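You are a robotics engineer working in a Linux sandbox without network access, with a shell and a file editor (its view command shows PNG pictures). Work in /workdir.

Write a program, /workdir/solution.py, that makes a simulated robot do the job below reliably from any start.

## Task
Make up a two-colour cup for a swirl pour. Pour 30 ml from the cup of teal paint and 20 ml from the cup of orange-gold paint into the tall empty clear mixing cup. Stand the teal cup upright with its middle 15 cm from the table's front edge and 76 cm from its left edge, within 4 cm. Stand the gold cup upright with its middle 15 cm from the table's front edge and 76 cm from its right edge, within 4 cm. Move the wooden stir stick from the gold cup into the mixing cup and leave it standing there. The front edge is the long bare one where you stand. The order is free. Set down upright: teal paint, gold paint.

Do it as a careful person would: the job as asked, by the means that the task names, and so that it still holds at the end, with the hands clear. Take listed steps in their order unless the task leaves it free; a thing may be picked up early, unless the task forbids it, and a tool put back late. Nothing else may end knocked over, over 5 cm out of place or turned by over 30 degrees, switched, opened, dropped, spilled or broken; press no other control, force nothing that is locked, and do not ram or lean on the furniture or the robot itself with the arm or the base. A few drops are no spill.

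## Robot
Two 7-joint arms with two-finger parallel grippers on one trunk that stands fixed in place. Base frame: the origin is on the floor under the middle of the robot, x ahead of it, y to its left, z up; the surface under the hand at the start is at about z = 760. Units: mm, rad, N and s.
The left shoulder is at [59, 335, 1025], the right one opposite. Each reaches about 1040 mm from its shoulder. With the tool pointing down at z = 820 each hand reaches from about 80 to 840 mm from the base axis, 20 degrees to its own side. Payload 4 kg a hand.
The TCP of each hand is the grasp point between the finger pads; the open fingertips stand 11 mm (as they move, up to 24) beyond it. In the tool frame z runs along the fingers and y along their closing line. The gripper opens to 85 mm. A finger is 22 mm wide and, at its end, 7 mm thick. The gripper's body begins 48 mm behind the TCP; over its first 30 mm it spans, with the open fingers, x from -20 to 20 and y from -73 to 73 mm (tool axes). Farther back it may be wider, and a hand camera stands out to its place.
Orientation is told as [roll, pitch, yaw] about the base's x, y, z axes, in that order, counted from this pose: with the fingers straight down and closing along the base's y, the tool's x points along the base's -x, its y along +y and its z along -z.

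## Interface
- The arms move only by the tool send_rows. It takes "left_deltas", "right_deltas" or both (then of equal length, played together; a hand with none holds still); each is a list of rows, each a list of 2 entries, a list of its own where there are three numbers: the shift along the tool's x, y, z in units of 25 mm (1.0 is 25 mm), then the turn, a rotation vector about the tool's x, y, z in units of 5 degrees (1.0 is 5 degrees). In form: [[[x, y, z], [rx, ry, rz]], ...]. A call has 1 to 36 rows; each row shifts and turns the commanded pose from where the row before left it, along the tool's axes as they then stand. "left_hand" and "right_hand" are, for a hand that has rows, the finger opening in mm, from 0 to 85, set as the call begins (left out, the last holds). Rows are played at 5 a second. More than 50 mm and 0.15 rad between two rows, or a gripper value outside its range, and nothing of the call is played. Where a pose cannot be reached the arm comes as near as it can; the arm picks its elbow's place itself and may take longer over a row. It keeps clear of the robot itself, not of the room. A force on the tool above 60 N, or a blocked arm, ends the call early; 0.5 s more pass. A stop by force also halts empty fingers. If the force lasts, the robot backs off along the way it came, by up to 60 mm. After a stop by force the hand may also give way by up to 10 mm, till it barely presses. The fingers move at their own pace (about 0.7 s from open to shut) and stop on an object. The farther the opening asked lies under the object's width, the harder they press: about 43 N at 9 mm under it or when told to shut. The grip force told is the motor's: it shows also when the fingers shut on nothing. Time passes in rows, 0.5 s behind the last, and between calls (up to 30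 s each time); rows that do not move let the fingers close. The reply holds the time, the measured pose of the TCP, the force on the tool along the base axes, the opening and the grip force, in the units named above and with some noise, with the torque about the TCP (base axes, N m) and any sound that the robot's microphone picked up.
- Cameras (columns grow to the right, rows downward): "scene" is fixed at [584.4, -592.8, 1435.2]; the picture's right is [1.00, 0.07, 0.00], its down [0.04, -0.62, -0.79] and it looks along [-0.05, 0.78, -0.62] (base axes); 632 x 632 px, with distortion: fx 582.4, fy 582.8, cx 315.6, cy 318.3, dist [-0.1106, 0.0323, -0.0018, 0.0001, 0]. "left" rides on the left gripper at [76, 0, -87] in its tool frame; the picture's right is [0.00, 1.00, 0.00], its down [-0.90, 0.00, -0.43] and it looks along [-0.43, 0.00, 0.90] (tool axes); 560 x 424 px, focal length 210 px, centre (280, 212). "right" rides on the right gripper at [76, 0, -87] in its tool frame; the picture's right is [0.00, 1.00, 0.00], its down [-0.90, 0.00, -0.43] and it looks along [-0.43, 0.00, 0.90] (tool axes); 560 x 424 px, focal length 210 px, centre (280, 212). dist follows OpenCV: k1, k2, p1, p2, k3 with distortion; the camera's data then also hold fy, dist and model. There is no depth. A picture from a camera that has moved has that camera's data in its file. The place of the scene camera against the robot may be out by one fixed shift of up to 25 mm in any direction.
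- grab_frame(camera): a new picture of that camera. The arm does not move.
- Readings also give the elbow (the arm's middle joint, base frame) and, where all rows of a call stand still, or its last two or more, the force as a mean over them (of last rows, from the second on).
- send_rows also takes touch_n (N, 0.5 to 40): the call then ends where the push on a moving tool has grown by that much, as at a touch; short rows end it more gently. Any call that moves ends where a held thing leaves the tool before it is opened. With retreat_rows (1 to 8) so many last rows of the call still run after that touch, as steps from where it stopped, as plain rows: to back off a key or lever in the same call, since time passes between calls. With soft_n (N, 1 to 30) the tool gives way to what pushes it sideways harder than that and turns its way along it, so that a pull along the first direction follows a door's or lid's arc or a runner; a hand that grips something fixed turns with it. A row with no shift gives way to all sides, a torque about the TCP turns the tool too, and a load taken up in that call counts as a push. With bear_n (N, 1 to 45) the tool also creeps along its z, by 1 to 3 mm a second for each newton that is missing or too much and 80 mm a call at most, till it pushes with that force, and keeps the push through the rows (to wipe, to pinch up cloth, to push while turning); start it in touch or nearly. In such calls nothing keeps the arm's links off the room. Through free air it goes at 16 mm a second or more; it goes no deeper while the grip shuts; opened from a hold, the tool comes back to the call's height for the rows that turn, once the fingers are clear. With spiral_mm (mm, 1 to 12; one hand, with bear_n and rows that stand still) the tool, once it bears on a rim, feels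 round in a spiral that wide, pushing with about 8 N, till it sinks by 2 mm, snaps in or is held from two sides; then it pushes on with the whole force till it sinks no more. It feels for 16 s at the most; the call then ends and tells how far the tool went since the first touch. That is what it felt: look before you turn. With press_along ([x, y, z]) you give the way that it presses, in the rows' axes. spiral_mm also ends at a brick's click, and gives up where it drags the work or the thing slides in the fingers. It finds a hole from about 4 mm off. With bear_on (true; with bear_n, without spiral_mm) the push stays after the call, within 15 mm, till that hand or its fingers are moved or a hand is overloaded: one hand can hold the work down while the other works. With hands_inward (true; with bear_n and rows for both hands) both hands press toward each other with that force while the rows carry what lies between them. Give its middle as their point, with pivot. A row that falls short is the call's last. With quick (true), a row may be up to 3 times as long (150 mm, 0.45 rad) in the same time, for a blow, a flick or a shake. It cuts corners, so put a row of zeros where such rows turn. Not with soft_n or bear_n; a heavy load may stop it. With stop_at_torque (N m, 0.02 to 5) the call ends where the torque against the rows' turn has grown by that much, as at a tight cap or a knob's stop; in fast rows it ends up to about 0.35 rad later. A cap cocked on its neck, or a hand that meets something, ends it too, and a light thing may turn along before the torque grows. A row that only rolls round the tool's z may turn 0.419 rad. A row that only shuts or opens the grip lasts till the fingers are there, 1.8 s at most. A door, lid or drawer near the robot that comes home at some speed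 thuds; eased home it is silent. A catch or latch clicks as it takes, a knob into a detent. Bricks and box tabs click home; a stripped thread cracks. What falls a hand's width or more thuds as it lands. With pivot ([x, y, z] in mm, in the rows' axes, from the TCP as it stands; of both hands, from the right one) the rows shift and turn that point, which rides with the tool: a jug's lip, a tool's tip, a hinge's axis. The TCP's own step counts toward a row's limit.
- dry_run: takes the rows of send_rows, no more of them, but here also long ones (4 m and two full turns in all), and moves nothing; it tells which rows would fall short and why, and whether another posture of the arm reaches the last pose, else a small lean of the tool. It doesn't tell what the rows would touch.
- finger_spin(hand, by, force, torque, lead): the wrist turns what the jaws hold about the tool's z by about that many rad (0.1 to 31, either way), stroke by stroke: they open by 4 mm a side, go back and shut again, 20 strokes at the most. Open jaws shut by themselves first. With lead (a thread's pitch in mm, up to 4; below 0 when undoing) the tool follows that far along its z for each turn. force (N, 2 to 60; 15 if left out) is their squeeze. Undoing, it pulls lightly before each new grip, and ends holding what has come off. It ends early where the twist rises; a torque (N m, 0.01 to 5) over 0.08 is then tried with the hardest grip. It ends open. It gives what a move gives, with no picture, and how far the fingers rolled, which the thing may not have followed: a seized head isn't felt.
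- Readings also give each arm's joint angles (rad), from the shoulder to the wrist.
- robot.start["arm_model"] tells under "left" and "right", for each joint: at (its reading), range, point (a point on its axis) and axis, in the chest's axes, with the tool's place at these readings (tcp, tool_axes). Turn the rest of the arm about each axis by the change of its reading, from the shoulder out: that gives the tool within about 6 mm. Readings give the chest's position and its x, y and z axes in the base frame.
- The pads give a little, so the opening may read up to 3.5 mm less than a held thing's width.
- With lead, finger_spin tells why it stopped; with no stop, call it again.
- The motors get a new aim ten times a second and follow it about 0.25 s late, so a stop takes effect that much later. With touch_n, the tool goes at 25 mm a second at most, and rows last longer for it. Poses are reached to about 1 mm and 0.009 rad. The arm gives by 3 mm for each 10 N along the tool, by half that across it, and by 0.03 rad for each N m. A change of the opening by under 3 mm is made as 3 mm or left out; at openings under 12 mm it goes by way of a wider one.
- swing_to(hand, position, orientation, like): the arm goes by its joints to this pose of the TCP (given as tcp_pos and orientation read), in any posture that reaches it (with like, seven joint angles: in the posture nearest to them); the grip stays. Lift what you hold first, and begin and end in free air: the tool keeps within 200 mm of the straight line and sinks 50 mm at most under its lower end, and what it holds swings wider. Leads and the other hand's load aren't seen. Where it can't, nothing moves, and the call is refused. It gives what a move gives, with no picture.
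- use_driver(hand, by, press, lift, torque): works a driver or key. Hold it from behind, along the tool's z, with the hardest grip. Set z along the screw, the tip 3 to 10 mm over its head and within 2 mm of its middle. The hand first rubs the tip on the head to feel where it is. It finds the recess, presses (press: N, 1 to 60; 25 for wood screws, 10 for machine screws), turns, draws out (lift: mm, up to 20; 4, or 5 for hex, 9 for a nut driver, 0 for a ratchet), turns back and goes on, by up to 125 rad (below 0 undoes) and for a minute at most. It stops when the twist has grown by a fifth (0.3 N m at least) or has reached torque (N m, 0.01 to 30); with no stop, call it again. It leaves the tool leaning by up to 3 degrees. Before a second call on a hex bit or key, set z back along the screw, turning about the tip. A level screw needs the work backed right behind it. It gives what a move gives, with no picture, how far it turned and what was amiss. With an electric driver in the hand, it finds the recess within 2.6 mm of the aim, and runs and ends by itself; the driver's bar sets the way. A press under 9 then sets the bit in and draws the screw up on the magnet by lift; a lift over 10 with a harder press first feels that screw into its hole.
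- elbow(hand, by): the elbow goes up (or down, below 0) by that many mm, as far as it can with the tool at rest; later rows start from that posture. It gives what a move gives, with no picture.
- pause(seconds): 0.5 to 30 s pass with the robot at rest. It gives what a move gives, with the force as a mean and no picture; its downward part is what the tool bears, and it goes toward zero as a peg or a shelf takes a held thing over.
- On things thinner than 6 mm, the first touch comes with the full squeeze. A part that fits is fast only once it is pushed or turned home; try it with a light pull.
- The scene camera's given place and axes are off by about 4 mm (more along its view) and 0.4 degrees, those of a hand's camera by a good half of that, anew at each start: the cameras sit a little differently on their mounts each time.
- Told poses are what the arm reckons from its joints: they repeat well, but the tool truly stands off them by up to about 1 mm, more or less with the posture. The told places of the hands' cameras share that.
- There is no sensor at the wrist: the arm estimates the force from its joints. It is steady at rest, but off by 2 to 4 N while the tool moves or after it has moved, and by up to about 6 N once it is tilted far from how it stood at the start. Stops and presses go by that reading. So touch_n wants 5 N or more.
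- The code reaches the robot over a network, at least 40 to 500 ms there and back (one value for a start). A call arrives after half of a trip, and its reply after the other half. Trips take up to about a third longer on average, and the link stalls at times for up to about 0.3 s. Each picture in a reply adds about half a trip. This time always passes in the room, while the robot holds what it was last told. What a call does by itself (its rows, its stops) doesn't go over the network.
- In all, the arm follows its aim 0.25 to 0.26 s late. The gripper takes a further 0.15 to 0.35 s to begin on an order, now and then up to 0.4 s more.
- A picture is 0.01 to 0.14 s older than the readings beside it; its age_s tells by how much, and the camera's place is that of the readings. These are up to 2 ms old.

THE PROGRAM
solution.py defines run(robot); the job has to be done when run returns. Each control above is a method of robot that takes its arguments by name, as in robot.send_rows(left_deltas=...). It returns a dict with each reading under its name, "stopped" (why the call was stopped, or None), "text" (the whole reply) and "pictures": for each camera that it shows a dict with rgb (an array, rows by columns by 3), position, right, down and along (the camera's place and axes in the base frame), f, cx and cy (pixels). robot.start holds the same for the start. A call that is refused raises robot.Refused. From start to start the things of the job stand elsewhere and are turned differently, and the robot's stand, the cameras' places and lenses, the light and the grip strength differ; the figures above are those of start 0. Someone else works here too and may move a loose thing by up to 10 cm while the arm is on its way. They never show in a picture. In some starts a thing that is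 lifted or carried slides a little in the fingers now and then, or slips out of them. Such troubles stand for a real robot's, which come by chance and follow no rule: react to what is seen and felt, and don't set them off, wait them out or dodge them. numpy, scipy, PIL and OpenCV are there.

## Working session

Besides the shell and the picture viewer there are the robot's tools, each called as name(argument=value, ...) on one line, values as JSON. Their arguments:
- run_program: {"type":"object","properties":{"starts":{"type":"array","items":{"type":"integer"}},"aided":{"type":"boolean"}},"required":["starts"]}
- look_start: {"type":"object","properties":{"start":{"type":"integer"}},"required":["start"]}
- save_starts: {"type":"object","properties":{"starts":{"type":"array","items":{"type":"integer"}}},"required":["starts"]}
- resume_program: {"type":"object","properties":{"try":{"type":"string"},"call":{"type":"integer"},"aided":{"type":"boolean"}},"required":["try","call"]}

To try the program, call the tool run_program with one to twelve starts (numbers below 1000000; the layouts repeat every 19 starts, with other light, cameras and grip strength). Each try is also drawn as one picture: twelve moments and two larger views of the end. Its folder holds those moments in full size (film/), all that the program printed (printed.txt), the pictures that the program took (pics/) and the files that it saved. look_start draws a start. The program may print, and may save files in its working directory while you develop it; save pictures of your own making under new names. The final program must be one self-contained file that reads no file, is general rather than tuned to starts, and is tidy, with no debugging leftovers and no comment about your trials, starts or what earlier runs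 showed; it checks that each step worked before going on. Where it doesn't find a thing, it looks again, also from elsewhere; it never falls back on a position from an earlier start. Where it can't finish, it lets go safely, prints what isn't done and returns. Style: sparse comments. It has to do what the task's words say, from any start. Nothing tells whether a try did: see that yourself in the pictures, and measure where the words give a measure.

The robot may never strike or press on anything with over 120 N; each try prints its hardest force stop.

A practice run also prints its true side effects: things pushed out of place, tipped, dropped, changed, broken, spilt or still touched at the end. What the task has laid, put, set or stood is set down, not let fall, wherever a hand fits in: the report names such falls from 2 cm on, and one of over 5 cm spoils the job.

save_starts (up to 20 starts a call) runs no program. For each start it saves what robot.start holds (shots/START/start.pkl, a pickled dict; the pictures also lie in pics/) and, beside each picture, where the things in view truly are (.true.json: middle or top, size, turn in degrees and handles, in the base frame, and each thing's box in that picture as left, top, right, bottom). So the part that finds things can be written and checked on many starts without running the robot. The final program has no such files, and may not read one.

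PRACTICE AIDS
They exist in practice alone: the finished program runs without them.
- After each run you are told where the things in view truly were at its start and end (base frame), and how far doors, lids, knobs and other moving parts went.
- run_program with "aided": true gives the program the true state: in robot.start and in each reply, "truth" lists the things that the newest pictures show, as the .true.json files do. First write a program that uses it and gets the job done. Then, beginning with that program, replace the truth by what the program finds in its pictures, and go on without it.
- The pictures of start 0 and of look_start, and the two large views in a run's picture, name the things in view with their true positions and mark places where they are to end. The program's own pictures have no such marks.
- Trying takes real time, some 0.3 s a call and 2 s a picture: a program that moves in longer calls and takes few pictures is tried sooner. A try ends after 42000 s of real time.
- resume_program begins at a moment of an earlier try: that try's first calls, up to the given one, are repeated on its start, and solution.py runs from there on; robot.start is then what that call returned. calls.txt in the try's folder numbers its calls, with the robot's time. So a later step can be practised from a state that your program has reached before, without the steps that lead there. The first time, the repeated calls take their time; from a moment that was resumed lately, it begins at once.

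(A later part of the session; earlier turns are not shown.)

run_program(starts=[699998,700009,700010,700011,700013,700014,700016,123457,345679,567891,789013,901235])

```text
start 699998: the program ran to its end; ended at 455 s after 240 calls; force stops 0; side effects: none; picture: runs/031_start699998/film.png
truly, at the start (base frame, mm): teal paint cup middle [771.0, 154.0, 806.0], turned -90.0 degrees; empty mixing cup middle [651.0, 10.0, 806.0], turned -134.0 degrees; bare table front top [417.0, 0.0, 760.0], turned -90.0 degrees; gold paint cup middle [784.0, -130.0, 806.0], turned -90.0 degrees; gold stir stick middle [781.0, -111.0, 831.0], turned -173.0 degrees; cup pour top [651.0, 10.0, 766.0], turned -134.0 degrees; copper stir stick middle [766.0, 275.0, 831.0], turned -169.0 degrees; teal stir stick middle [773.0, 174.0, 831.0], turned 176.0 degrees
truly, at the end (base frame, mm): teal paint cup middle [446.0, 154.0, 804.0], turned -84.0 degrees; empty mixing cup middle [651.0, 10.0, 806.0], turned -134.0 degrees; bare table front top [417.0, 0.0, 760.0], turned -90.0 degrees; gold paint cup middle [445.0, -141.0, 804.0], turned -74.0 degrees; gold stir stick middle [652.0, 29.0, 830.0], turned -179.0 degrees; cup pour top [651.0, 10.0, 766.0], turned -134.0 degrees; kitchen scale tare button middle [589.0, -555.0, 781.0], slid to -0.0 (shut 0.0, open 2.0); kitchen scale middle [675.0, -500.0, 771.0], turned -90.0 degrees; teal stir stick middle [448.0, 172.0, 828.0], turned 176.0 degrees; copper stir stick middle [766.0, 273.0, 830.0], turned -168.0 degrees; white stir stick middle [774.0, -247.0, 825.0], turned -103.0 degrees; copper paint cup middle [769.0, 255.0, 806.0], turned -90.0 degrees; measuring jug middle [797.0, -265.0,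 822.0], turned 133.0 degrees; drip tray middle [755.0, 635.0, 773.0], turned -90.0 degrees; spinner switch middle [558.0, -760.0, 784.0], turned to -12.0 degrees (shut -12.0, open 12.0); spinner plate middle [715.0, -760.0, 819.0], turned to -0.0 degrees (shut 0.0, open 360.0)
truly, parts that move: spinner switch turns from -12 (shut) to 12 (open) degrees: -12 at the start, -12 to -12 on the way, -12 at the end; kitchen scale tare button slides from 0 (shut) to 2 (open) mm: -0 at the start, -0 to -0 on the way, -0 at the end; spinner plate turns from 0 (shut) to 360 (open) degrees: -0 at the start, -0 to -0 on the way, -0 at the end; gold bottle lid turns from 0 (shut) to 150 (open) degrees: 0 at the start, 0 to 0 on the way, 0 at the end
Poured 30.0 ml of teal paint (69 g before, 36 g after).
Poured 18.2 ml of gold paint (66 g before, 46 g after).
The job is done.

start 700009: the program ran to its end; ended at 386 s after 240 calls; force stops 0; side effects: none; picture: runs/031_start700009/film.png
truly, at the start (base frame, mm): teal paint cup middle [771.0, 154.0, 806.0], turned -90.0 degrees; empty mixing cup middle [613.0, -18.0, 806.0], turned -96.0 degrees; bare table front top [417.0, 0.0, 760.0], turned -90.0 degrees; gold paint cup middle [784.0, -130.0, 806.0], turned -90.0 degrees; gold stir stick middle [781.0, -111.0, 831.0], turned -173.0 degrees; cup pour top [613.0, -18.0, 766.0], turned -96.0 degrees; white stir stick middle [774.0, -247.0, 825.0], turned -103.0 degrees
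truly, at the end (base frame, mm): teal paint cup middle [446.0, 147.0, 804.0], turned -56.0 degrees; empty mixing cup middle [613.0, -18.0, 806.0], turned -96.0 degrees; bare table front top [417.0, 0.0, 760.0], turned -90.0 degrees; gold paint cup middle [441.0, -149.0, 804.0], turned -84.0 degrees; gold stir stick middle [613.0, 3.0, 833.0], turned -179.0 degrees; cup pour top [613.0, -18.0, 766.0], turned -96.0 degrees; kitchen scale tare button middle [589.0, -555.0, 781.0], slid to -0.0 (shut 0.0, open 2.0); kitchen scale middle [675.0, -500.0, 771.0], turned -90.0 degrees; small riser cup middle [670.0, 550.0, 788.0], turned -90.0 degrees; teal stir stick middle [448.0, 166.0, 828.0], turned 179.0 degrees; copper stir stick middle [766.0, 273.0, 830.0], turned -169.0 degrees; copper paint cup middle [769.0, 255.0, 806.0], turned -90.0 degrees; white stir stick middle [774.0, -247.0, 825.0], turned -103.0 degrees; measuring jug middle [797.0, -265.0, 822.0], turned 133.0 degrees; blank canvas middle [755.0, 635.0, 819.0], turned -90.0 degrees; drip tray middle [755.0, 635.0, 773.0], turned -90.0 degrees
truly, parts that move: spinner switch turns from -12 (shut) to 12 (open) degrees: -12 at the start, -12 to -12 on the way, -12 at the end; kitchen scale tare button slides from 0 (shut) to 2 (open) mm: -0 at the start, -0 to -0 on the way, -0 at the end; spinner plate turns from 0 (shut) to 360 (open) degrees: -0 at the start, -0 to -0 on the way, -0 at the end; gold bottle lid turns from 0 (shut) to 150 (open) degrees: 0 at the start, 0 to 0 on the way, 0 at the end
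Poured 29.1 ml of teal paint (69 g before, 37 g after).
Poured 20.0 ml of gold paint (56 g before, 34 g after).
The job is done.

start 700010: the program ran to its end; ended at 388 s after 240 calls; force stops 0; side effects: none; picture: runs/031_start700010/film.png
truly, at the start (base frame, mm): teal paint cup middle [771.0, 154.0, 806.0], turned -90.0 degrees; empty mixing cup middle [650.0, -17.0, 806.0], turned -121.0 degrees; bare table front top [417.0, 0.0, 760.0], turned -90.0 degrees; gold paint cup middle [784.0, -130.0, 806.0], turned -90.0 degrees; gold stir stick middle [781.0, -111.0, 831.0], turned -173.0 degrees; cup pour top [650.0, -17.0, 766.0], turned -121.0 degrees
truly, at the end (base frame, mm): teal paint cup middle [451.0, 162.0, 804.0], turned -63.0 degrees; empty mixing cup middle [650.0, -17.0, 806.0], turned -121.0 degrees; bare table front top [417.0, 0.0, 760.0], turned -90.0 degrees; gold paint cup middle [446.0, -141.0, 804.0], turned -68.0 degrees; gold stir stick middle [649.0, 6.0, 834.0], turned -179.0 degrees; cup pour top [650.0, -17.0, 766.0], turned -121.0 degrees; kitchen scale tare button middle [589.0, -555.0, 781.0], slid to -0.0 (shut 0.0, open 2.0); kitchen scale middle [675.0, -500.0, 771.0], turned -90.0 degrees; copper stir stick middle [766.0, 273.0, 830.0], turned -169.0 degrees; white stir stick middle [773.0, -248.0, 825.0], turned -103.0 degrees; copper paint cup middle [769.0, 255.0, 806.0], turned -90.0 degrees; measuring jug middle [797.0, -265.0, 822.0], turned 133.0 degrees; blank canvas middle [755.0, 635.0, 819.0], turned -90.0 degrees; drip tray middle [755.0, 635.0, 773.0], turned -90.0 degrees; small riser cup middle [840.0, 550.0, 788.0], turned -90.0 degrees; spinner switch middle [558.0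, -760.0, 784.0], turned to -12.0 degrees (shut -12.0, open 12.0)
truly, parts that move: spinner switch turns from -12 (shut) to 12 (open) degrees: -12 at the start, -12 to -12 on the way, -12 at the end; kitchen scale tare button slides from 0 (shut) to 2 (open) mm: -0 at the start, -0 to -0 on the way, -0 at the end; spinner plate turns from 0 (shut) to 360 (open) degrees: -0 at the start, -0 to -0 on the way, -0 at the end; gold bottle lid turns from 0 (shut) to 150 (open) degrees: 0 at the start, 0 to 0 on the way, 0 at the end
Poured 30.9 ml of teal paint (89 g before, 55 g after).
Poured 19.1 ml of gold paint (55 g before, 34 g after).
The job is done.

start 700011: the program ran to its end; ended at 376 s after 240 calls; force stops 0; side effects: none; picture: runs/031_start700011/film.png
truly, at the start (base frame, mm): teal paint cup middle [771.0, 204.0, 806.0], turned -90.0 degrees; empty mixing cup middle [635.0, 32.0, 806.0], turned 160.0 degrees; bare table front top [418.0, 50.0, 760.0], turned -90.0 degrees; gold paint cup middle [784.0, -80.0, 806.0], turned -90.0 degrees; gold stir stick middle [781.0, -61.0, 831.0], turned -173.0 degrees; cup pour top [635.0, 32.0, 766.0], turned 160.0 degrees; teal stir stick middle [773.0, 224.0, 831.0], turned 176.0 degrees; copper stir stick middle [766.0, 324.0, 831.0], turned -169.0 degrees
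truly, at the end (base frame, mm): teal paint cup middle [434.0, 203.0, 804.0], turned -86.0 degrees; empty mixing cup middle [635.0, 32.0, 806.0], turned 160.0 degrees; bare table front top [418.0, 50.0, 760.0], turned -90.0 degrees; gold paint cup middle [437.0, -94.0, 804.0], turned -86.0 degrees; gold stir stick middle [632.0, 50.0, 830.0], turned -172.0 degrees; cup pour top [635.0, 32.0, 766.0], turned 160.0 degrees; kitchen scale tare button middle [589.0, -505.0, 781.0], slid to -0.0 (shut 0.0, open 2.0); kitchen scale middle [675.0, -450.0, 771.0], turned -90.0 degrees; teal stir stick middle [434.0, 222.0, 828.0], turned -178.0 degrees; copper stir stick middle [766.0, 323.0, 830.0], turned -169.0 degrees; white stir stick middle [774.0, -198.0, 825.0], turned -103.0 degrees; copper paint cup middle [769.0, 305.0, 806.0], turned -90.0 degrees; measuring jug middle [797.0, -215.0, 822.0], turned 133.0 degrees; drip tray middle [755.0, 685.0, 773.0], turned -90.0 degrees; spinner switch middle [558.0, -710.0, 784.0], turned to -12.0 degrees (shut -12.0, open 12.0); spinner plate middle [715.0, -710.0, 819.0], turned to -0.0 degrees (shut 0.0, open 360.0)
truly, parts that move: spinner switch turns from -12 (shut) to 12 (open) degrees: -12 at the start, -12 to -12 on the way, -12 at the end; spinner plate turns from 0 (shut) to 360 (open) degrees: -0 at the start, -0 to -0 on the way, -0 at the end; kitchen scale tare button slides from 0 (shut) to 2 (open) mm: -0 at the start, -0 to -0 on the way, -0 at the end; gold bottle lid turns from 0 (shut) to 150 (open) degrees: 0 at the start, 0 to 0 on the way, 0 at the end
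Poured 30.9 ml of teal paint (72 g before, 38 g after).
Poured 20.0 ml of gold paint (60 g before, 38 g after).
The job is done.

start 700013: the program ran to its end; ended at 408 s after 240 calls; force stops 0; side effects: none; picture: runs/031_start700013/film.png
truly, at the start (base frame, mm): teal paint cup middle [721.0, 104.0, 806.0], turned -90.0 degrees; empty mixing cup middle [559.0, -40.0, 806.0], turned -154.0 degrees; bare table front top [367.0, -50.0, 760.0], turned -90.0 degrees; gold paint cup middle [733.0, -180.0, 806.0], turned -90.0 degrees; gold stir stick middle [731.0, -161.0, 831.0], turned -173.0 degrees; cup pour top [559.0, -40.0, 766.0], turned -154.0 degrees; teal stir stick middle [723.0, 124.0, 831.0], turned 176.0 degrees; copper stir stick middle [716.0, 224.0, 831.0], turned -169.0 degrees; violet stir stick middle [733.0, 24.0, 831.0], turned 161.0 degrees; copper paint cup middle [719.0, 205.0, 806.0], turned -90.0 degrees; violet paint cup middle [726.0, 6.0, 806.0], turned -90.0 degrees; berry stir stick middle [723.0, -69.0, 831.0], turned -171.0 degrees
truly, at the end (base frame, mm): teal paint cup middle [388.0, 104.0, 804.0], turned -59.0 degrees; empty mixing cup middle [559.0, -40.0, 806.0], turned -154.0 degrees; bare table front top [367.0, -50.0, 760.0], turned -90.0 degrees; gold paint cup middle [396.0, -192.0, 804.0], turned -31.0 degrees; gold stir stick middle [554.0, -18.0, 834.0], turned -165.0 degrees; cup pour top [559.0, -40.0, 766.0], turned -154.0 degrees; kitchen scale tare button middle [539.0, -605.0, 781.0], slid to -0.0 (shut 0.0, open 2.0); kitchen scale middle [625.0, -550.0, 771.0], turned -90.0 degrees; small riser cup middle [620.0, 500.0, 788.0], turned -90.0 degrees; copper stir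 stick middle [716.0, 223.0, 830.0], turned -168.0 degrees; white stir stick middle [723.0, -298.0, 825.0], turned -103.0 degrees; copper paint cup middle [719.0, 205.0, 806.0], turned -90.0 degrees; measuring jug middle [747.0, -315.0, 822.0], turned 133.0 degrees; teal stir stick middle [386.0, 122.0, 829.0], turned -178.0 degrees; blank canvas middle [705.0, 585.0, 819.0], turned -90.0 degrees; small riser cup middle [790.0, 500.0, 788.0], turned -90.0 degrees
truly, parts that move: spinner switch turns from -12 (shut) to 12 (open) degrees: -12 at the start, -12 to -12 on the way, -12 at the end; kitchen scale tare button slides from 0 (shut) to 2 (open) mm: -0 at the start, -0 to -0 on the way, -0 at the end; spinner plate turns from 0 (shut) to 360 (open) degrees: -0 at the start, -0 to -0 on the way, -0 at the end; gold bottle lid turns from 0 (shut) to 150 (open) degrees: 0 at the start, 0 to 0 on the way, 0 at the end
Poured 28.2 ml of teal paint (70 g before, 39 g after).
Poured 20.0 ml of gold paint (53 g before, 31 g after).
The job is done.

start 700014: the program ran to its end; ended at 435 s after 240 calls; force stops 0; side effects: none; picture: runs/031_start700014/film.png
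truly, at the start (base frame, mm): teal paint cup middle [721.0, 154.0, 806.0], turned -90.0 degrees; empty mixing cup middle [577.0, 12.0, 806.0], turned 72.0 degrees; bare table front top [367.0, 0.0, 760.0], turned -90.0 degrees; gold paint cup middle [734.0, -130.0, 806.0], turned -90.0 degrees; gold stir stick middle [731.0, -111.0, 831.0], turned -173.0 degrees; cup pour top [577.0, 12.0, 766.0], turned 72.0 degrees; teal stir stick middle [723.0, 174.0, 831.0], turned 176.0 degrees; copper stir stick middle [716.0, 274.0, 831.0], turned -169.0 degrees; copper paint cup middle [719.0, 255.0, 806.0], turned -90.0 degrees
truly, at the end (base frame, mm): teal paint cup middle [390.0, 146.0, 804.0], turned -66.0 degrees; empty mixing cup middle [577.0, 12.0, 806.0], turned 72.0 degrees; bare table front top [367.0, 0.0, 760.0], turned -90.0 degrees; gold paint cup middle [396.0, -147.0, 804.0], turned -50.0 degrees; gold stir stick middle [567.0, 27.0, 831.0], turned -147.0 degrees; cup pour top [577.0, 12.0, 766.0], turned 72.0 degrees; kitchen scale tare button middle [539.0, -555.0, 781.0], slid to -0.0 (shut 0.0, open 2.0); kitchen scale middle [625.0, -500.0, 771.0], turned -90.0 degrees; copper stir stick middle [716.0, 273.0, 830.0], turned -168.0 degrees; copper paint cup middle [719.0, 255.0, 806.0], turned -90.0 degrees; white stir stick middle [723.0, -248.0, 825.0], turned -103.0 degrees; measuring jug middle [747.0, -265.0, 822.0], turned 133.0 degrees; teal stir stick middle [389.0, 165.0, 828.0], turned -175.0 degrees; drip tray middle [705.0, 635.0, 773.0], turned -90.0 degrees; spinner switch middle [508.0, -760.0, 784.0], turned to -12.0 degrees (shut -12.0, open 12.0); spinner plate middle [665.0, -760.0, 819.0], turned to -0.0 degrees (shut 0.0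, open 360.0)
truly, parts that move: spinner switch turns from -12 (shut) to 12 (open) degrees: -12 at the start, -12 to -12 on the way, -12 at the end; spinner plate turns from 0 (shut) to 360 (open) degrees: -0 at the start, -0 to -0 on the way, -0 at the end; kitchen scale tare button slides from 0 (shut) to 2 (open) mm: -0 at the start, -0 to -0 on the way, -0 at the end; gold bottle lid turns from 0 (shut) to 150 (open) degrees: 0 at the start, 0 to 0 on the way, 0 at the end
Poured 29.1 ml of teal paint (88 g before, 56 g after).
Poured 20.0 ml of gold paint (70 g before, 48 g after).
The job is done.

start 700016: the program ran to its end; ended at 425 s after 240 calls; force stops 0; side effects: none; picture: runs/031_start700016/film.png
truly, at the start (base frame, mm): teal paint cup middle [721.0, 154.0, 806.0], turned -90.0 degrees; empty mixing cup middle [580.0, -10.0, 806.0], turned 28.0 degrees; bare table front top [367.0, 0.0, 760.0], turned -90.0 degrees; gold paint cup middle [734.0, -130.0, 806.0], turned -90.0 degrees; gold stir stick middle [731.0, -111.0, 831.0], turned -173.0 degrees; cup pour top [580.0, -10.0, 766.0], turned 28.0 degrees; teal stir stick middle [723.0, 174.0, 831.0], turned 176.0 degrees; violet stir stick middle [733.0, 74.0, 831.0], turned 161.0 degrees; berry stir stick middle [723.0, -19.0, 831.0], turned -171.0 degrees; copper stir stick middle [716.0, 274.0, 831.0], turned -169.0 degrees; violet paint cup middle [726.0, 56.0, 806.0], turned -90.0 degrees; white stir stick middle [723.0, -248.0, 825.0], turned -103.0 degrees; copper paint cup middle [719.0, 255.0, 806.0], turned -90.0 degrees; berry paint cup middle [726.0, -39.0, 806.0], turned -90.0 degrees
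truly, at the end (base frame, mm): teal paint cup middle [398.0, 150.0, 804.0], turned -58.0 degrees; empty mixing cup middle [580.0, -11.0, 806.0], turned 29.0 degrees; bare table front top [367.0, 0.0, 760.0], turned -90.0 degrees; gold paint cup middle [395.0, -146.0, 804.0], turned -68.0 degrees; gold stir stick middle [579.0, 11.0, 833.0], turned -172.0 degrees; cup pour top [580.0, -11.0, 766.0], turned 29.0 degrees; kitchen scale tare button middle [539.0, -555.0, 781.0], slid to -0.0 (shut 0.0, open 2.0); kitchen scale middle [625.0, -500.0, 771.0], turned -90.0 degrees; small riser cup middle [620.0, 550.0, 788.0], turned -90.0 degrees; copper stir stick middle [716.0, 273.0, 830.0], turned -169.0 degrees; white stir stick middle [723.0, -248.0, 825.0], turned -103.0 degrees; copper paint cup middle [719.0, 255.0, 806.0], turned -90.0 degrees; measuring jug middle [747.0, -265.0, 822.0], turned 133.0 degrees; teal stir stick middle [399.0, 168.0, 828.0], turned 180.0 degrees; blank canvas middle [705.0, 635.0, 819.0], turned -90.0 degrees; small riser cup middle [790.0, 550.0, 788.0], turned -90.0 degrees
truly, parts that move: spinner switch turns from -12 (shut) to 12 (open) degrees: -12 at the start, -12 to -12 on the way, -12 at the end; spinner plate turns from 0 (shut) to 360 (open) degrees: -0 at the start, -0 to -0 on the way, -0 at the end; kitchen scale tare button slides from 0 (shut) to 2 (open) mm: -0 at the start, -0 to -0 on the way, -0 at the end; gold bottle lid turns from 0 (shut) to 150 (open) degrees: 0 at the start, 0 to 0 on the way, 0 at the end
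Poured 28.2 ml of teal paint (73 g before, 42 g after).
Poured 19.1 ml of gold paint (59 g before, 38 g after).
The job is done.

start 123457: the program ran to its end; ended at 379 s after 240 calls; force stops 0; side effects: none; picture: runs/031_start123457/film.png
truly, at the start (base frame, mm): teal paint cup middle [821.0, 154.0, 806.0], turned -90.0 degrees; empty mixing cup middle [698.0, -17.0, 806.0], turned 134.0 degrees; bare table front top [467.0, 0.0, 760.0], turned -90.0 degrees; gold paint cup middle [834.0, -130.0, 806.0], turned -90.0 degrees; gold stir stick middle [831.0, -111.0, 831.0], turned -173.0 degrees; cup pour top [698.0, -17.0, 766.0], turned 134.0 degrees
truly, at the end (base frame, mm): teal paint cup middle [490.0, 151.0, 804.0], turned -56.0 degrees; empty mixing cup middle [698.0, -17.0, 806.0], turned 134.0 degrees; bare table front top [467.0, 0.0, 760.0], turned -90.0 degrees; gold paint cup middle [497.0, -148.0, 804.0], turned -21.0 degrees; gold stir stick middle [697.0, 3.0, 832.0], turned -171.0 degrees; cup pour top [698.0, -17.0, 766.0], turned 134.0 degrees; kitchen scale tare button middle [639.0, -555.0, 781.0], slid to -0.0 (shut 0.0, open 2.0); teal stir stick middle [490.0, 170.0, 828.0], turned -180.0 degrees; kitchen scale middle [725.0, -500.0, 771.0], turned -90.0 degrees; small riser cup middle [720.0, 550.0, 788.0], turned -90.0 degrees; copper stir stick middle [816.0, 273.0, 830.0], turned -168.0 degrees; white stir stick middle [823.0, -248.0, 825.0], turned -103.0 degrees; copper paint cup middle [819.0, 255.0, 806.0], turned -90.0 degrees; blank canvas middle [805.0, 635.0, 819.0], turned -90.0 degrees; measuring jug middle [847.0, -265.0, 822.0], turned 133.0 degrees; spinner switch middle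 [608.0, -760.0, 784.0], turned to -12.0 degrees (shut -12.0, open 12.0)
truly, parts that move: spinner switch turns from -12 (shut) to 12 (open) degrees: -12 at the start, -12 to -12 on the way, -12 at the end; spinner plate turns from 0 (shut) to 360 (open) degrees: -0 at the start, -0 to -0 on the way, -0 at the end; kitchen scale tare button slides from 0 (shut) to 2 (open) mm: -0 at the start, -0 to -0 on the way, -0 at the end; gold bottle lid turns from 0 (shut) to 150 (open) degrees: 0 at the start, 0 to 0 on the way, 0 at the end
Poured 29.1 ml of teal paint (76 g before, 44 g after).
Poured 19.1 ml of gold paint (62 g before, 41 g after).
The job is done.

start 345679: the program ran to its end; ended at 464 s after 240 calls; force stops 0; side effects: none; picture: runs/031_start345679/film.png
truly, at the start (base frame, mm): teal paint cup middle [771.0, 154.0, 806.0], turned -90.0 degrees; empty mixing cup middle [650.0, -17.0, 806.0], turned -121.0 degrees; bare table front top [417.0, 0.0, 760.0], turned -90.0 degrees; gold paint cup middle [784.0, -130.0, 806.0], turned -90.0 degrees; gold stir stick middle [781.0, -111.0, 831.0], turned -173.0 degrees; cup pour top [650.0, -17.0, 766.0], turned -121.0 degrees
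truly, at the end (base frame, mm): teal paint cup middle [441.0, 149.0, 804.0], turned -69.0 degrees; empty mixing cup middle [650.0, -17.0, 806.0], turned -121.0 degrees; bare table front top [417.0, 0.0, 760.0], turned -90.0 degrees; gold paint cup middle [442.0, -151.0, 804.0], turned -62.0 degrees; gold stir stick middle [648.0, 5.0, 833.0], turned -174.0 degrees; cup pour top [650.0, -17.0, 766.0], turned -121.0 degrees; kitchen scale tare button middle [589.0, -555.0, 781.0], slid to -0.0 (shut 0.0, open 2.0); kitchen scale middle [675.0, -500.0, 771.0], turned -90.0 degrees; small riser cup middle [670.0, 550.0, 788.0], turned -90.0 degrees; teal stir stick middle [439.0, 168.0, 828.0], turned -176.0 degrees; copper stir stick middle [766.0, 273.0, 830.0], turned -169.0 degrees; copper paint cup middle [769.0, 255.0, 806.0], turned -90.0 degrees; white stir stick middle [773.0, -248.0, 825.0], turned -103.0 degrees; measuring jug middle [797.0, -265.0, 822.0], turned 133.0 degrees; blank canvas middle [755.0, 635.0, 819.0], turned -90.0 degrees; drip tray middle [755.0, 635.0, 773.0], turned -90.0 degrees
truly, parts that move: spinner switch turns from -12 (shut) to 12 (open) degrees: -12 at the start, -12 to -12 on the way, -12 at the end; kitchen scale tare button slides from 0 (shut) to 2 (open) mm: -0 at the start, -0 to -0 on the way, -0 at the end; spinner plate turns from 0 (shut) to 360 (open) degrees: -0 at the start, -0 to -0 on the way, -0 at the end; gold bottle lid turns from 0 (shut) to 150 (open) degrees: 0 at the start, 0 to 0 on the way, 0 at the end
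Poured 29.1 ml of teal paint (77 g before, 45 g after).
Poured 20.0 ml of gold paint (57 g before, 35 g after).
The job is done.

start 567891: the program ran to its end; ended at 400 s after 240 calls; force stops 0; side effects: none; picture: runs/031_start567891/film.png
truly, at the start (base frame, mm): teal paint cup middle [771.0, 154.0, 806.0], turned -90.0 degrees; empty mixing cup middle [651.0, 10.0, 806.0], turned -134.0 degrees; bare table front top [417.0, 0.0, 760.0], turned -90.0 degrees; gold paint cup middle [784.0, -130.0, 806.0], turned -90.0 degrees; gold stir stick middle [781.0, -111.0, 831.0], turned -173.0 degrees; cup pour top [651.0, 10.0, 766.0], turned -134.0 degrees; white stir stick middle [773.0, -248.0, 825.0], turned -103.0 degrees
truly, at the end (base frame, mm): teal paint cup middle [442.0, 150.0, 804.0], turned -83.0 degrees; empty mixing cup middle [651.0, 10.0, 806.0], turned -134.0 degrees; bare table front top [417.0, 0.0, 760.0], turned -90.0 degrees; gold paint cup middle [442.0, -145.0, 804.0], turned -79.0 degrees; gold stir stick middle [650.0, 31.0, 833.0], turned -174.0 degrees; cup pour top [651.0, 10.0, 766.0], turned -134.0 degrees; kitchen scale tare button middle [589.0, -555.0, 781.0], slid to -0.0 (shut 0.0, open 2.0); kitchen scale middle [675.0, -500.0, 771.0], turned -90.0 degrees; small riser cup middle [670.0, 550.0, 788.0], turned -90.0 degrees; teal stir stick middle [445.0, 169.0, 828.0], turned 175.0 degrees; copper stir stick middle [766.0, 273.0, 830.0], turned -168.0 degrees; white stir stick middle [773.0, -248.0, 825.0], turned -103.0 degrees; copper paint cup middle [769.0, 255.0, 806.0], turned -90.0 degrees; measuring jug middle [797.0, -265.0, 822.0], turned 133.0 degrees; blank canvas middle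 [755.0, 635.0, 819.0], turned -90.0 degrees; drip tray middle [755.0, 635.0, 773.0], turned -90.0 degrees
truly, parts that move: spinner switch turns from -12 (shut) to 12 (open) degrees: -12 at the start, -12 to -12 on the way, -12 at the end; kitchen scale tare button slides from 0 (shut) to 2 (open) mm: -0 at the start, -0 to -0 on the way, -0 at the end; spinner plate turns from 0 (shut) to 360 (open) degrees: -0 at the start, -0 to -0 on the way, -0 at the end; gold bottle lid turns from 0 (shut) to 150 (open) degrees: 0 at the start, 0 to 0 on the way, 0 at the end
Poured 30.0 ml of teal paint (72 g before, 39 g after).
Poured 20.0 ml of gold paint (73 g before, 51 g after).
The job is done.

start 789013: the program ran to its end; ended at 421 s after 240 calls; force stops 0; side effects: none; picture: runs/031_start789013/film.png
truly, at the start (base frame, mm): teal paint cup middle [771.0, 154.0, 806.0], turned -90.0 degrees; empty mixing cup middle [651.0, 10.0, 806.0], turned -134.0 degrees; bare table front top [417.0, 0.0, 760.0], turned -90.0 degrees; gold paint cup middle [784.0, -130.0, 806.0], turned -90.0 degrees; gold stir stick middle [781.0, -111.0, 831.0], turned -173.0 degrees; cup pour top [651.0, 10.0, 766.0], turned -134.0 degrees
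truly, at the end (base frame, mm): teal paint cup middle [445.0, 147.0, 804.0], turned -83.0 degrees; empty mixing cup middle [651.0, 10.0, 806.0], turned -134.0 degrees; bare table front top [417.0, 0.0, 760.0], turned -90.0 degrees; gold paint cup middle [444.0, -145.0, 804.0], turned -83.0 degrees; gold stir stick middle [650.0, 30.0, 832.0], turned -174.0 degrees; cup pour top [651.0, 10.0, 766.0], turned -134.0 degrees; kitchen scale tare button middle [589.0, -555.0, 781.0], slid to -0.0 (shut 0.0, open 2.0); kitchen scale middle [675.0, -500.0, 771.0], turned -90.0 degrees; teal stir stick middle [444.0, 166.0, 828.0], turned -175.0 degrees; copper stir stick middle [766.0, 273.0, 830.0], turned -169.0 degrees; white stir stick middle [773.0, -248.0, 825.0], turned -103.0 degrees; copper paint cup middle [769.0, 255.0, 806.0], turned -90.0 degrees; measuring jug middle [797.0, -265.0, 822.0], turned 133.0 degrees; drip tray middle [755.0, 635.0, 773.0], turned -90.0 degrees; spinner switch middle [558.0, -760.0, 784.0], turned to -12.0 degrees (shut -12.0, open 12.0); spinner plate middle [715.0, -760.0, 819.0], turned to -0.0 degrees (shut 0.0, open 360.0)
truly, parts that move: spinner switch turns from -12 (shut) to 12 (open) degrees: -12 at the start, -12 to -12 on the way, -12 at the end; kitchen scale tare button slides from 0 (shut) to 2 (open) mm: -0 at the start, -0 to -0 on the way, -0 at the end; spinner plate turns from 0 (shut) to 360 (open) degrees: -0 at the start, -0 to -0 on the way, -0 at the end; gold bottle lid turns from 0 (shut) to 150 (open) degrees: 0 at the start, 0 to 0 on the way, 0 at the end
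Poured 30.0 ml of teal paint (86 g before, 53 g after).
Poured 19.1 ml of gold paint (67 g before, 46 g after).
The job is done.

start 901235: the program ran to its end; ended at 393 s after 240 calls; force stops 0; side effects: none; picture: runs/031_start901235/film.png
truly, at the start (base frame, mm): teal paint cup middle [771.0, 154.0, 806.0], turned -90.0 degrees; empty mixing cup middle [614.0, 17.0, 806.0], turned 97.0 degrees; bare table front top [417.0, 0.0, 760.0], turned -90.0 degrees; gold paint cup middle [784.0, -130.0, 806.0], turned -90.0 degrees; gold stir stick middle [781.0, -111.0, 831.0], turned -173.0 degrees; cup pour top [614.0, 17.0, 766.0], turned 97.0 degrees
truly, at the end (base frame, mm): teal paint cup middle [442.0, 151.0, 804.0], turned -77.0 degrees; empty mixing cup middle [614.0, 17.0, 806.0], turned 97.0 degrees; bare table front top [417.0, 0.0, 760.0], turned -90.0 degrees; gold paint cup middle [440.0, -150.0, 804.0], turned -75.0 degrees; gold stir stick middle [615.0, 40.0, 834.0], turned -178.0 degrees; cup pour top [614.0, 17.0, 766.0], turned 97.0 degrees; kitchen scale tare button middle [589.0, -555.0, 781.0], slid to -0.0 (shut 0.0, open 2.0); kitchen scale middle [675.0, -500.0, 771.0], turned -90.0 degrees; teal stir stick middle [446.0, 169.0, 828.0], turned 170.0 degrees; copper stir stick middle [766.0, 273.0, 830.0], turned -169.0 degrees; white stir stick middle [774.0, -247.0, 825.0], turned -103.0 degrees; copper paint cup middle [769.0, 255.0, 806.0], turned -90.0 degrees; measuring jug middle [797.0, -265.0, 822.0], turned 133.0 degrees; drip tray middle [755.0, 635.0, 773.0], turned -90.0 degrees; spinner switch middle [558.0, -760.0, 784.0], turned to -12.0 degrees (shut -12.0, open 12.0); spinner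 plate middle [715.0, -760.0, 819.0], turned to -0.0 degrees (shut 0.0, open 360.0)
truly, parts that move: spinner switch turns from -12 (shut) to 12 (open) degrees: -12 at the start, -12 to -12 on the way, -12 at the end; kitchen scale tare button slides from 0 (shut) to 2 (open) mm: -0 at the start, -0 to -0 on the way, -0 at the end; spinner plate turns from 0 (shut) to 360 (open) degrees: -0 at the start, -0 to -0 on the way, -0 at the end; gold bottle lid turns from 0 (shut) to 150 (open) degrees: 0 at the start, 0 to 0 on the way, 0 at the end
Poured 28.2 ml of teal paint (77 g before, 46 g after).
Poured 19.1 ml of gold paint (73 g before, 52 g after).
The job is done.
```

```bash
cd /workdir; cmp solution.py runs/031_start901235/solution.py && echo same; grep -n "open(\|truth\|#" solution.py | grep -v "^[0-9]*:[.#][.#]" ; python3 - <<'E'
import cv2,glob,numpy as np
R={699998:((417,0),(446,154),(445,-141)),700009:((417,0),(446,147),(441,-149)),700010:((417,0),(451,162),(446,-141)),700011:((418,50),(434,203),(437,-94)),700013:((367,-50),(388,104),(396,-192)),700014:((367,0),(390,146),(396,-147)),700016:((367,0),(398,150),(395,-146)),123457:((467,0),(490,151),(497,-148)),345679:((417,0),(441,149),(442,-151)),567891:((417,0),(442,150),(442,-145)),789013:((417,0),(445,147),(444,-145)),901235:((417,0),(442,151),(440,-150))}
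for s,(f,t,g) in R.items():
    f=np.array(f,float); print(s,np.linalg.norm(t-(f+[23,150])).round(),np.linalg.norm(g-(f+[23,-150])).round(),end=' | ')
ims=[]
for d in sorted(glob.glob('/workdir/runs/031_*')):
    f=sorted(glob.glob(d+'/film/*.png'))[-1]; im=cv2.imread(f)[:,120:520].copy()
    cv2.putText(im,d.split('start')[1],(4,18),0,0.6,(0,255,255),2); ims.append(im)
cv2.imwrite('/workdir/dev/a.png',np.vstack([np.hstack(ims[k:k+4]) for k in range(0,12,4)]))
E
```

```text
same
29:# Outlines as heights and radii; a stick may lean out of a cup or the jug to any side.
39:# Geometry. A pose is the TCP's place and a matrix whose columns are the tool's axes.
183:# Seeing
333:    dots = np.array([[[c == '#' for c in word] for word in line.split()] for line in DIGITS.strip().split('\n')])
431:        self.front = self.goals = None      # the middle of the table's front edge; where the paint cups belong
432:        self.display = self.plate = None    # the display's middle and heading; the spot to weigh on
433:        self.cups, self.others = {}, []     # places by name; places and outlines of the bystanders
434:        self.sticks = {}                    # by cup, the azimuth that its stick leans to
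435:        self.held = None                    # arm, name, way and slant of the cup in hand
436:        self.stick_grip = None              # azimuth, side and slant of the stick in the left hand
440:    # Where things are
542:    # Moving the cups
631:        # A cup that has slipped down to its rim already rests on its foot, and pressing would tip it.
654:    # The sticks
757:    # Dosing
818:            # The thick paint runs by some 3 g or not at all.
833:    # The whole job
699998 7.0 10.0 | 700009 7.0 1.0 | 700010 16.0 11.0 | 700011 8.0 7.0 | 700013 4.0 10.0 | 700014 4.0 7.0 | 700016 8.0 6.0 | 123457 1.0 7.0 | 345679 1.0 2.0 | 567891 2.0 5.0 | 789013 6.0 6.0 | 901235 2.0 0.0 | 
```

View /workdir/dev/a.png

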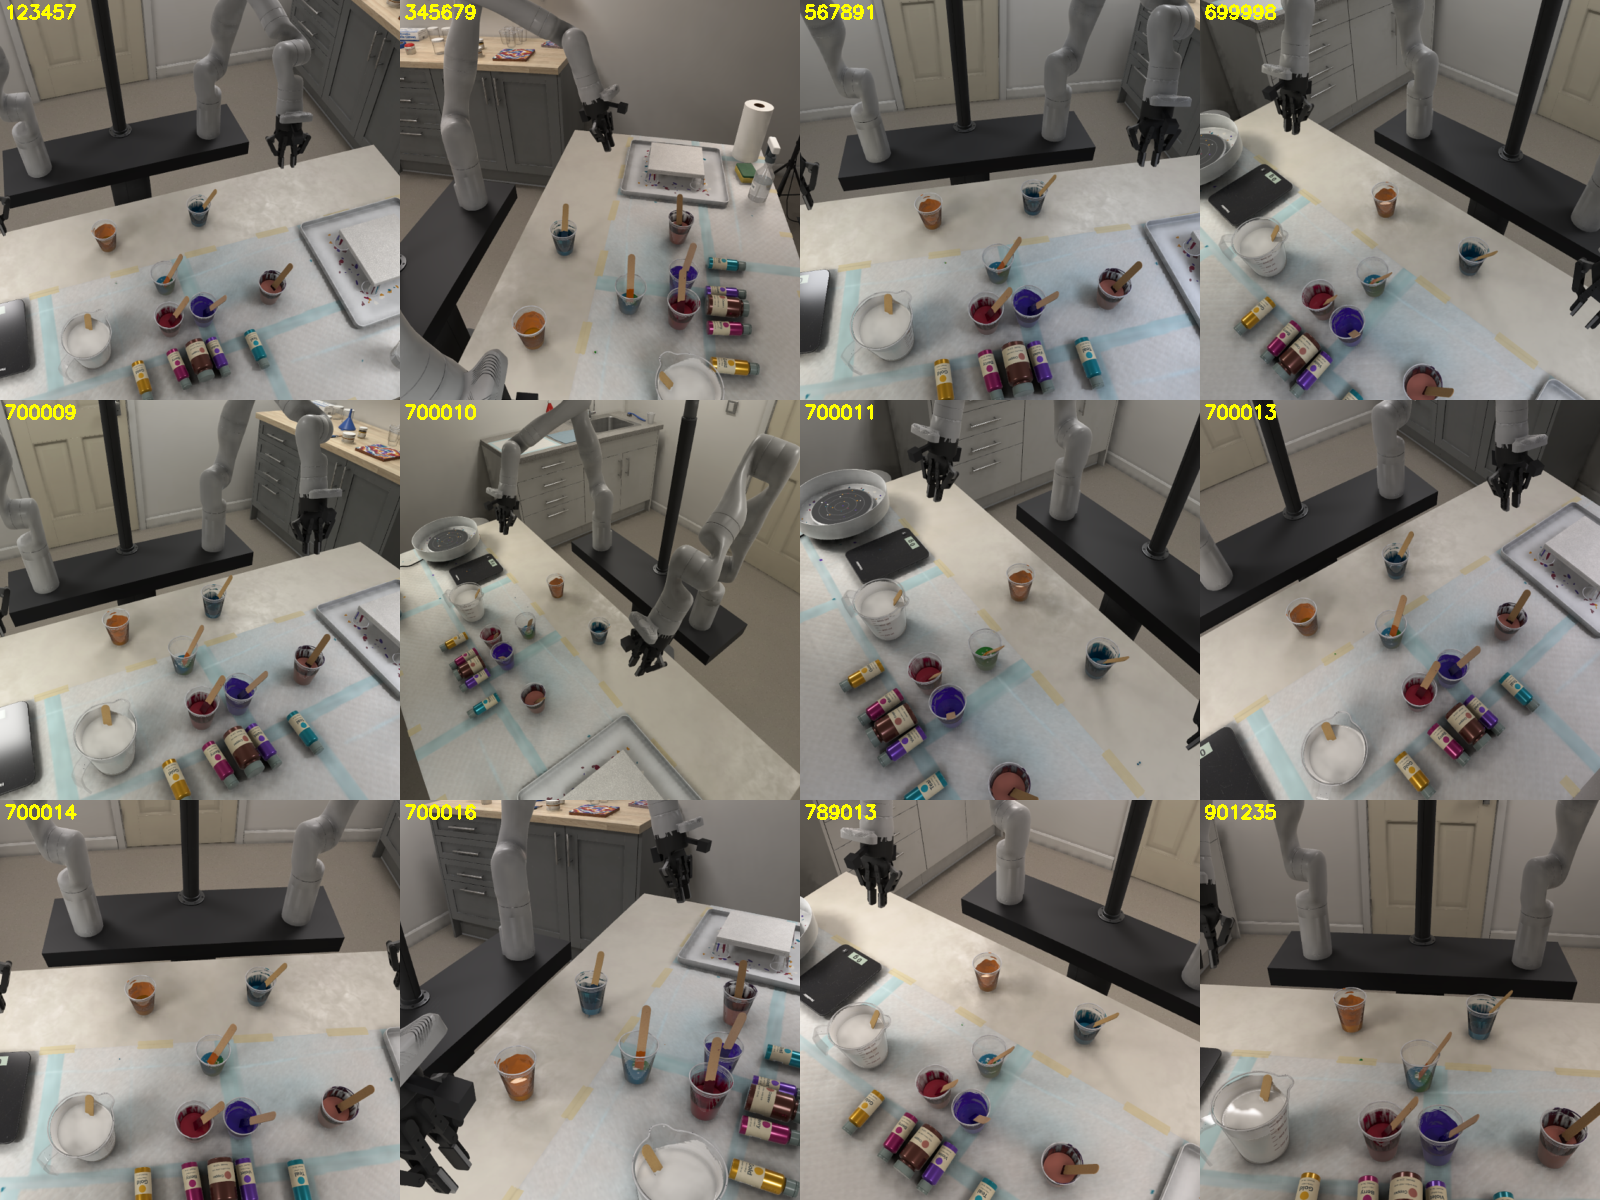

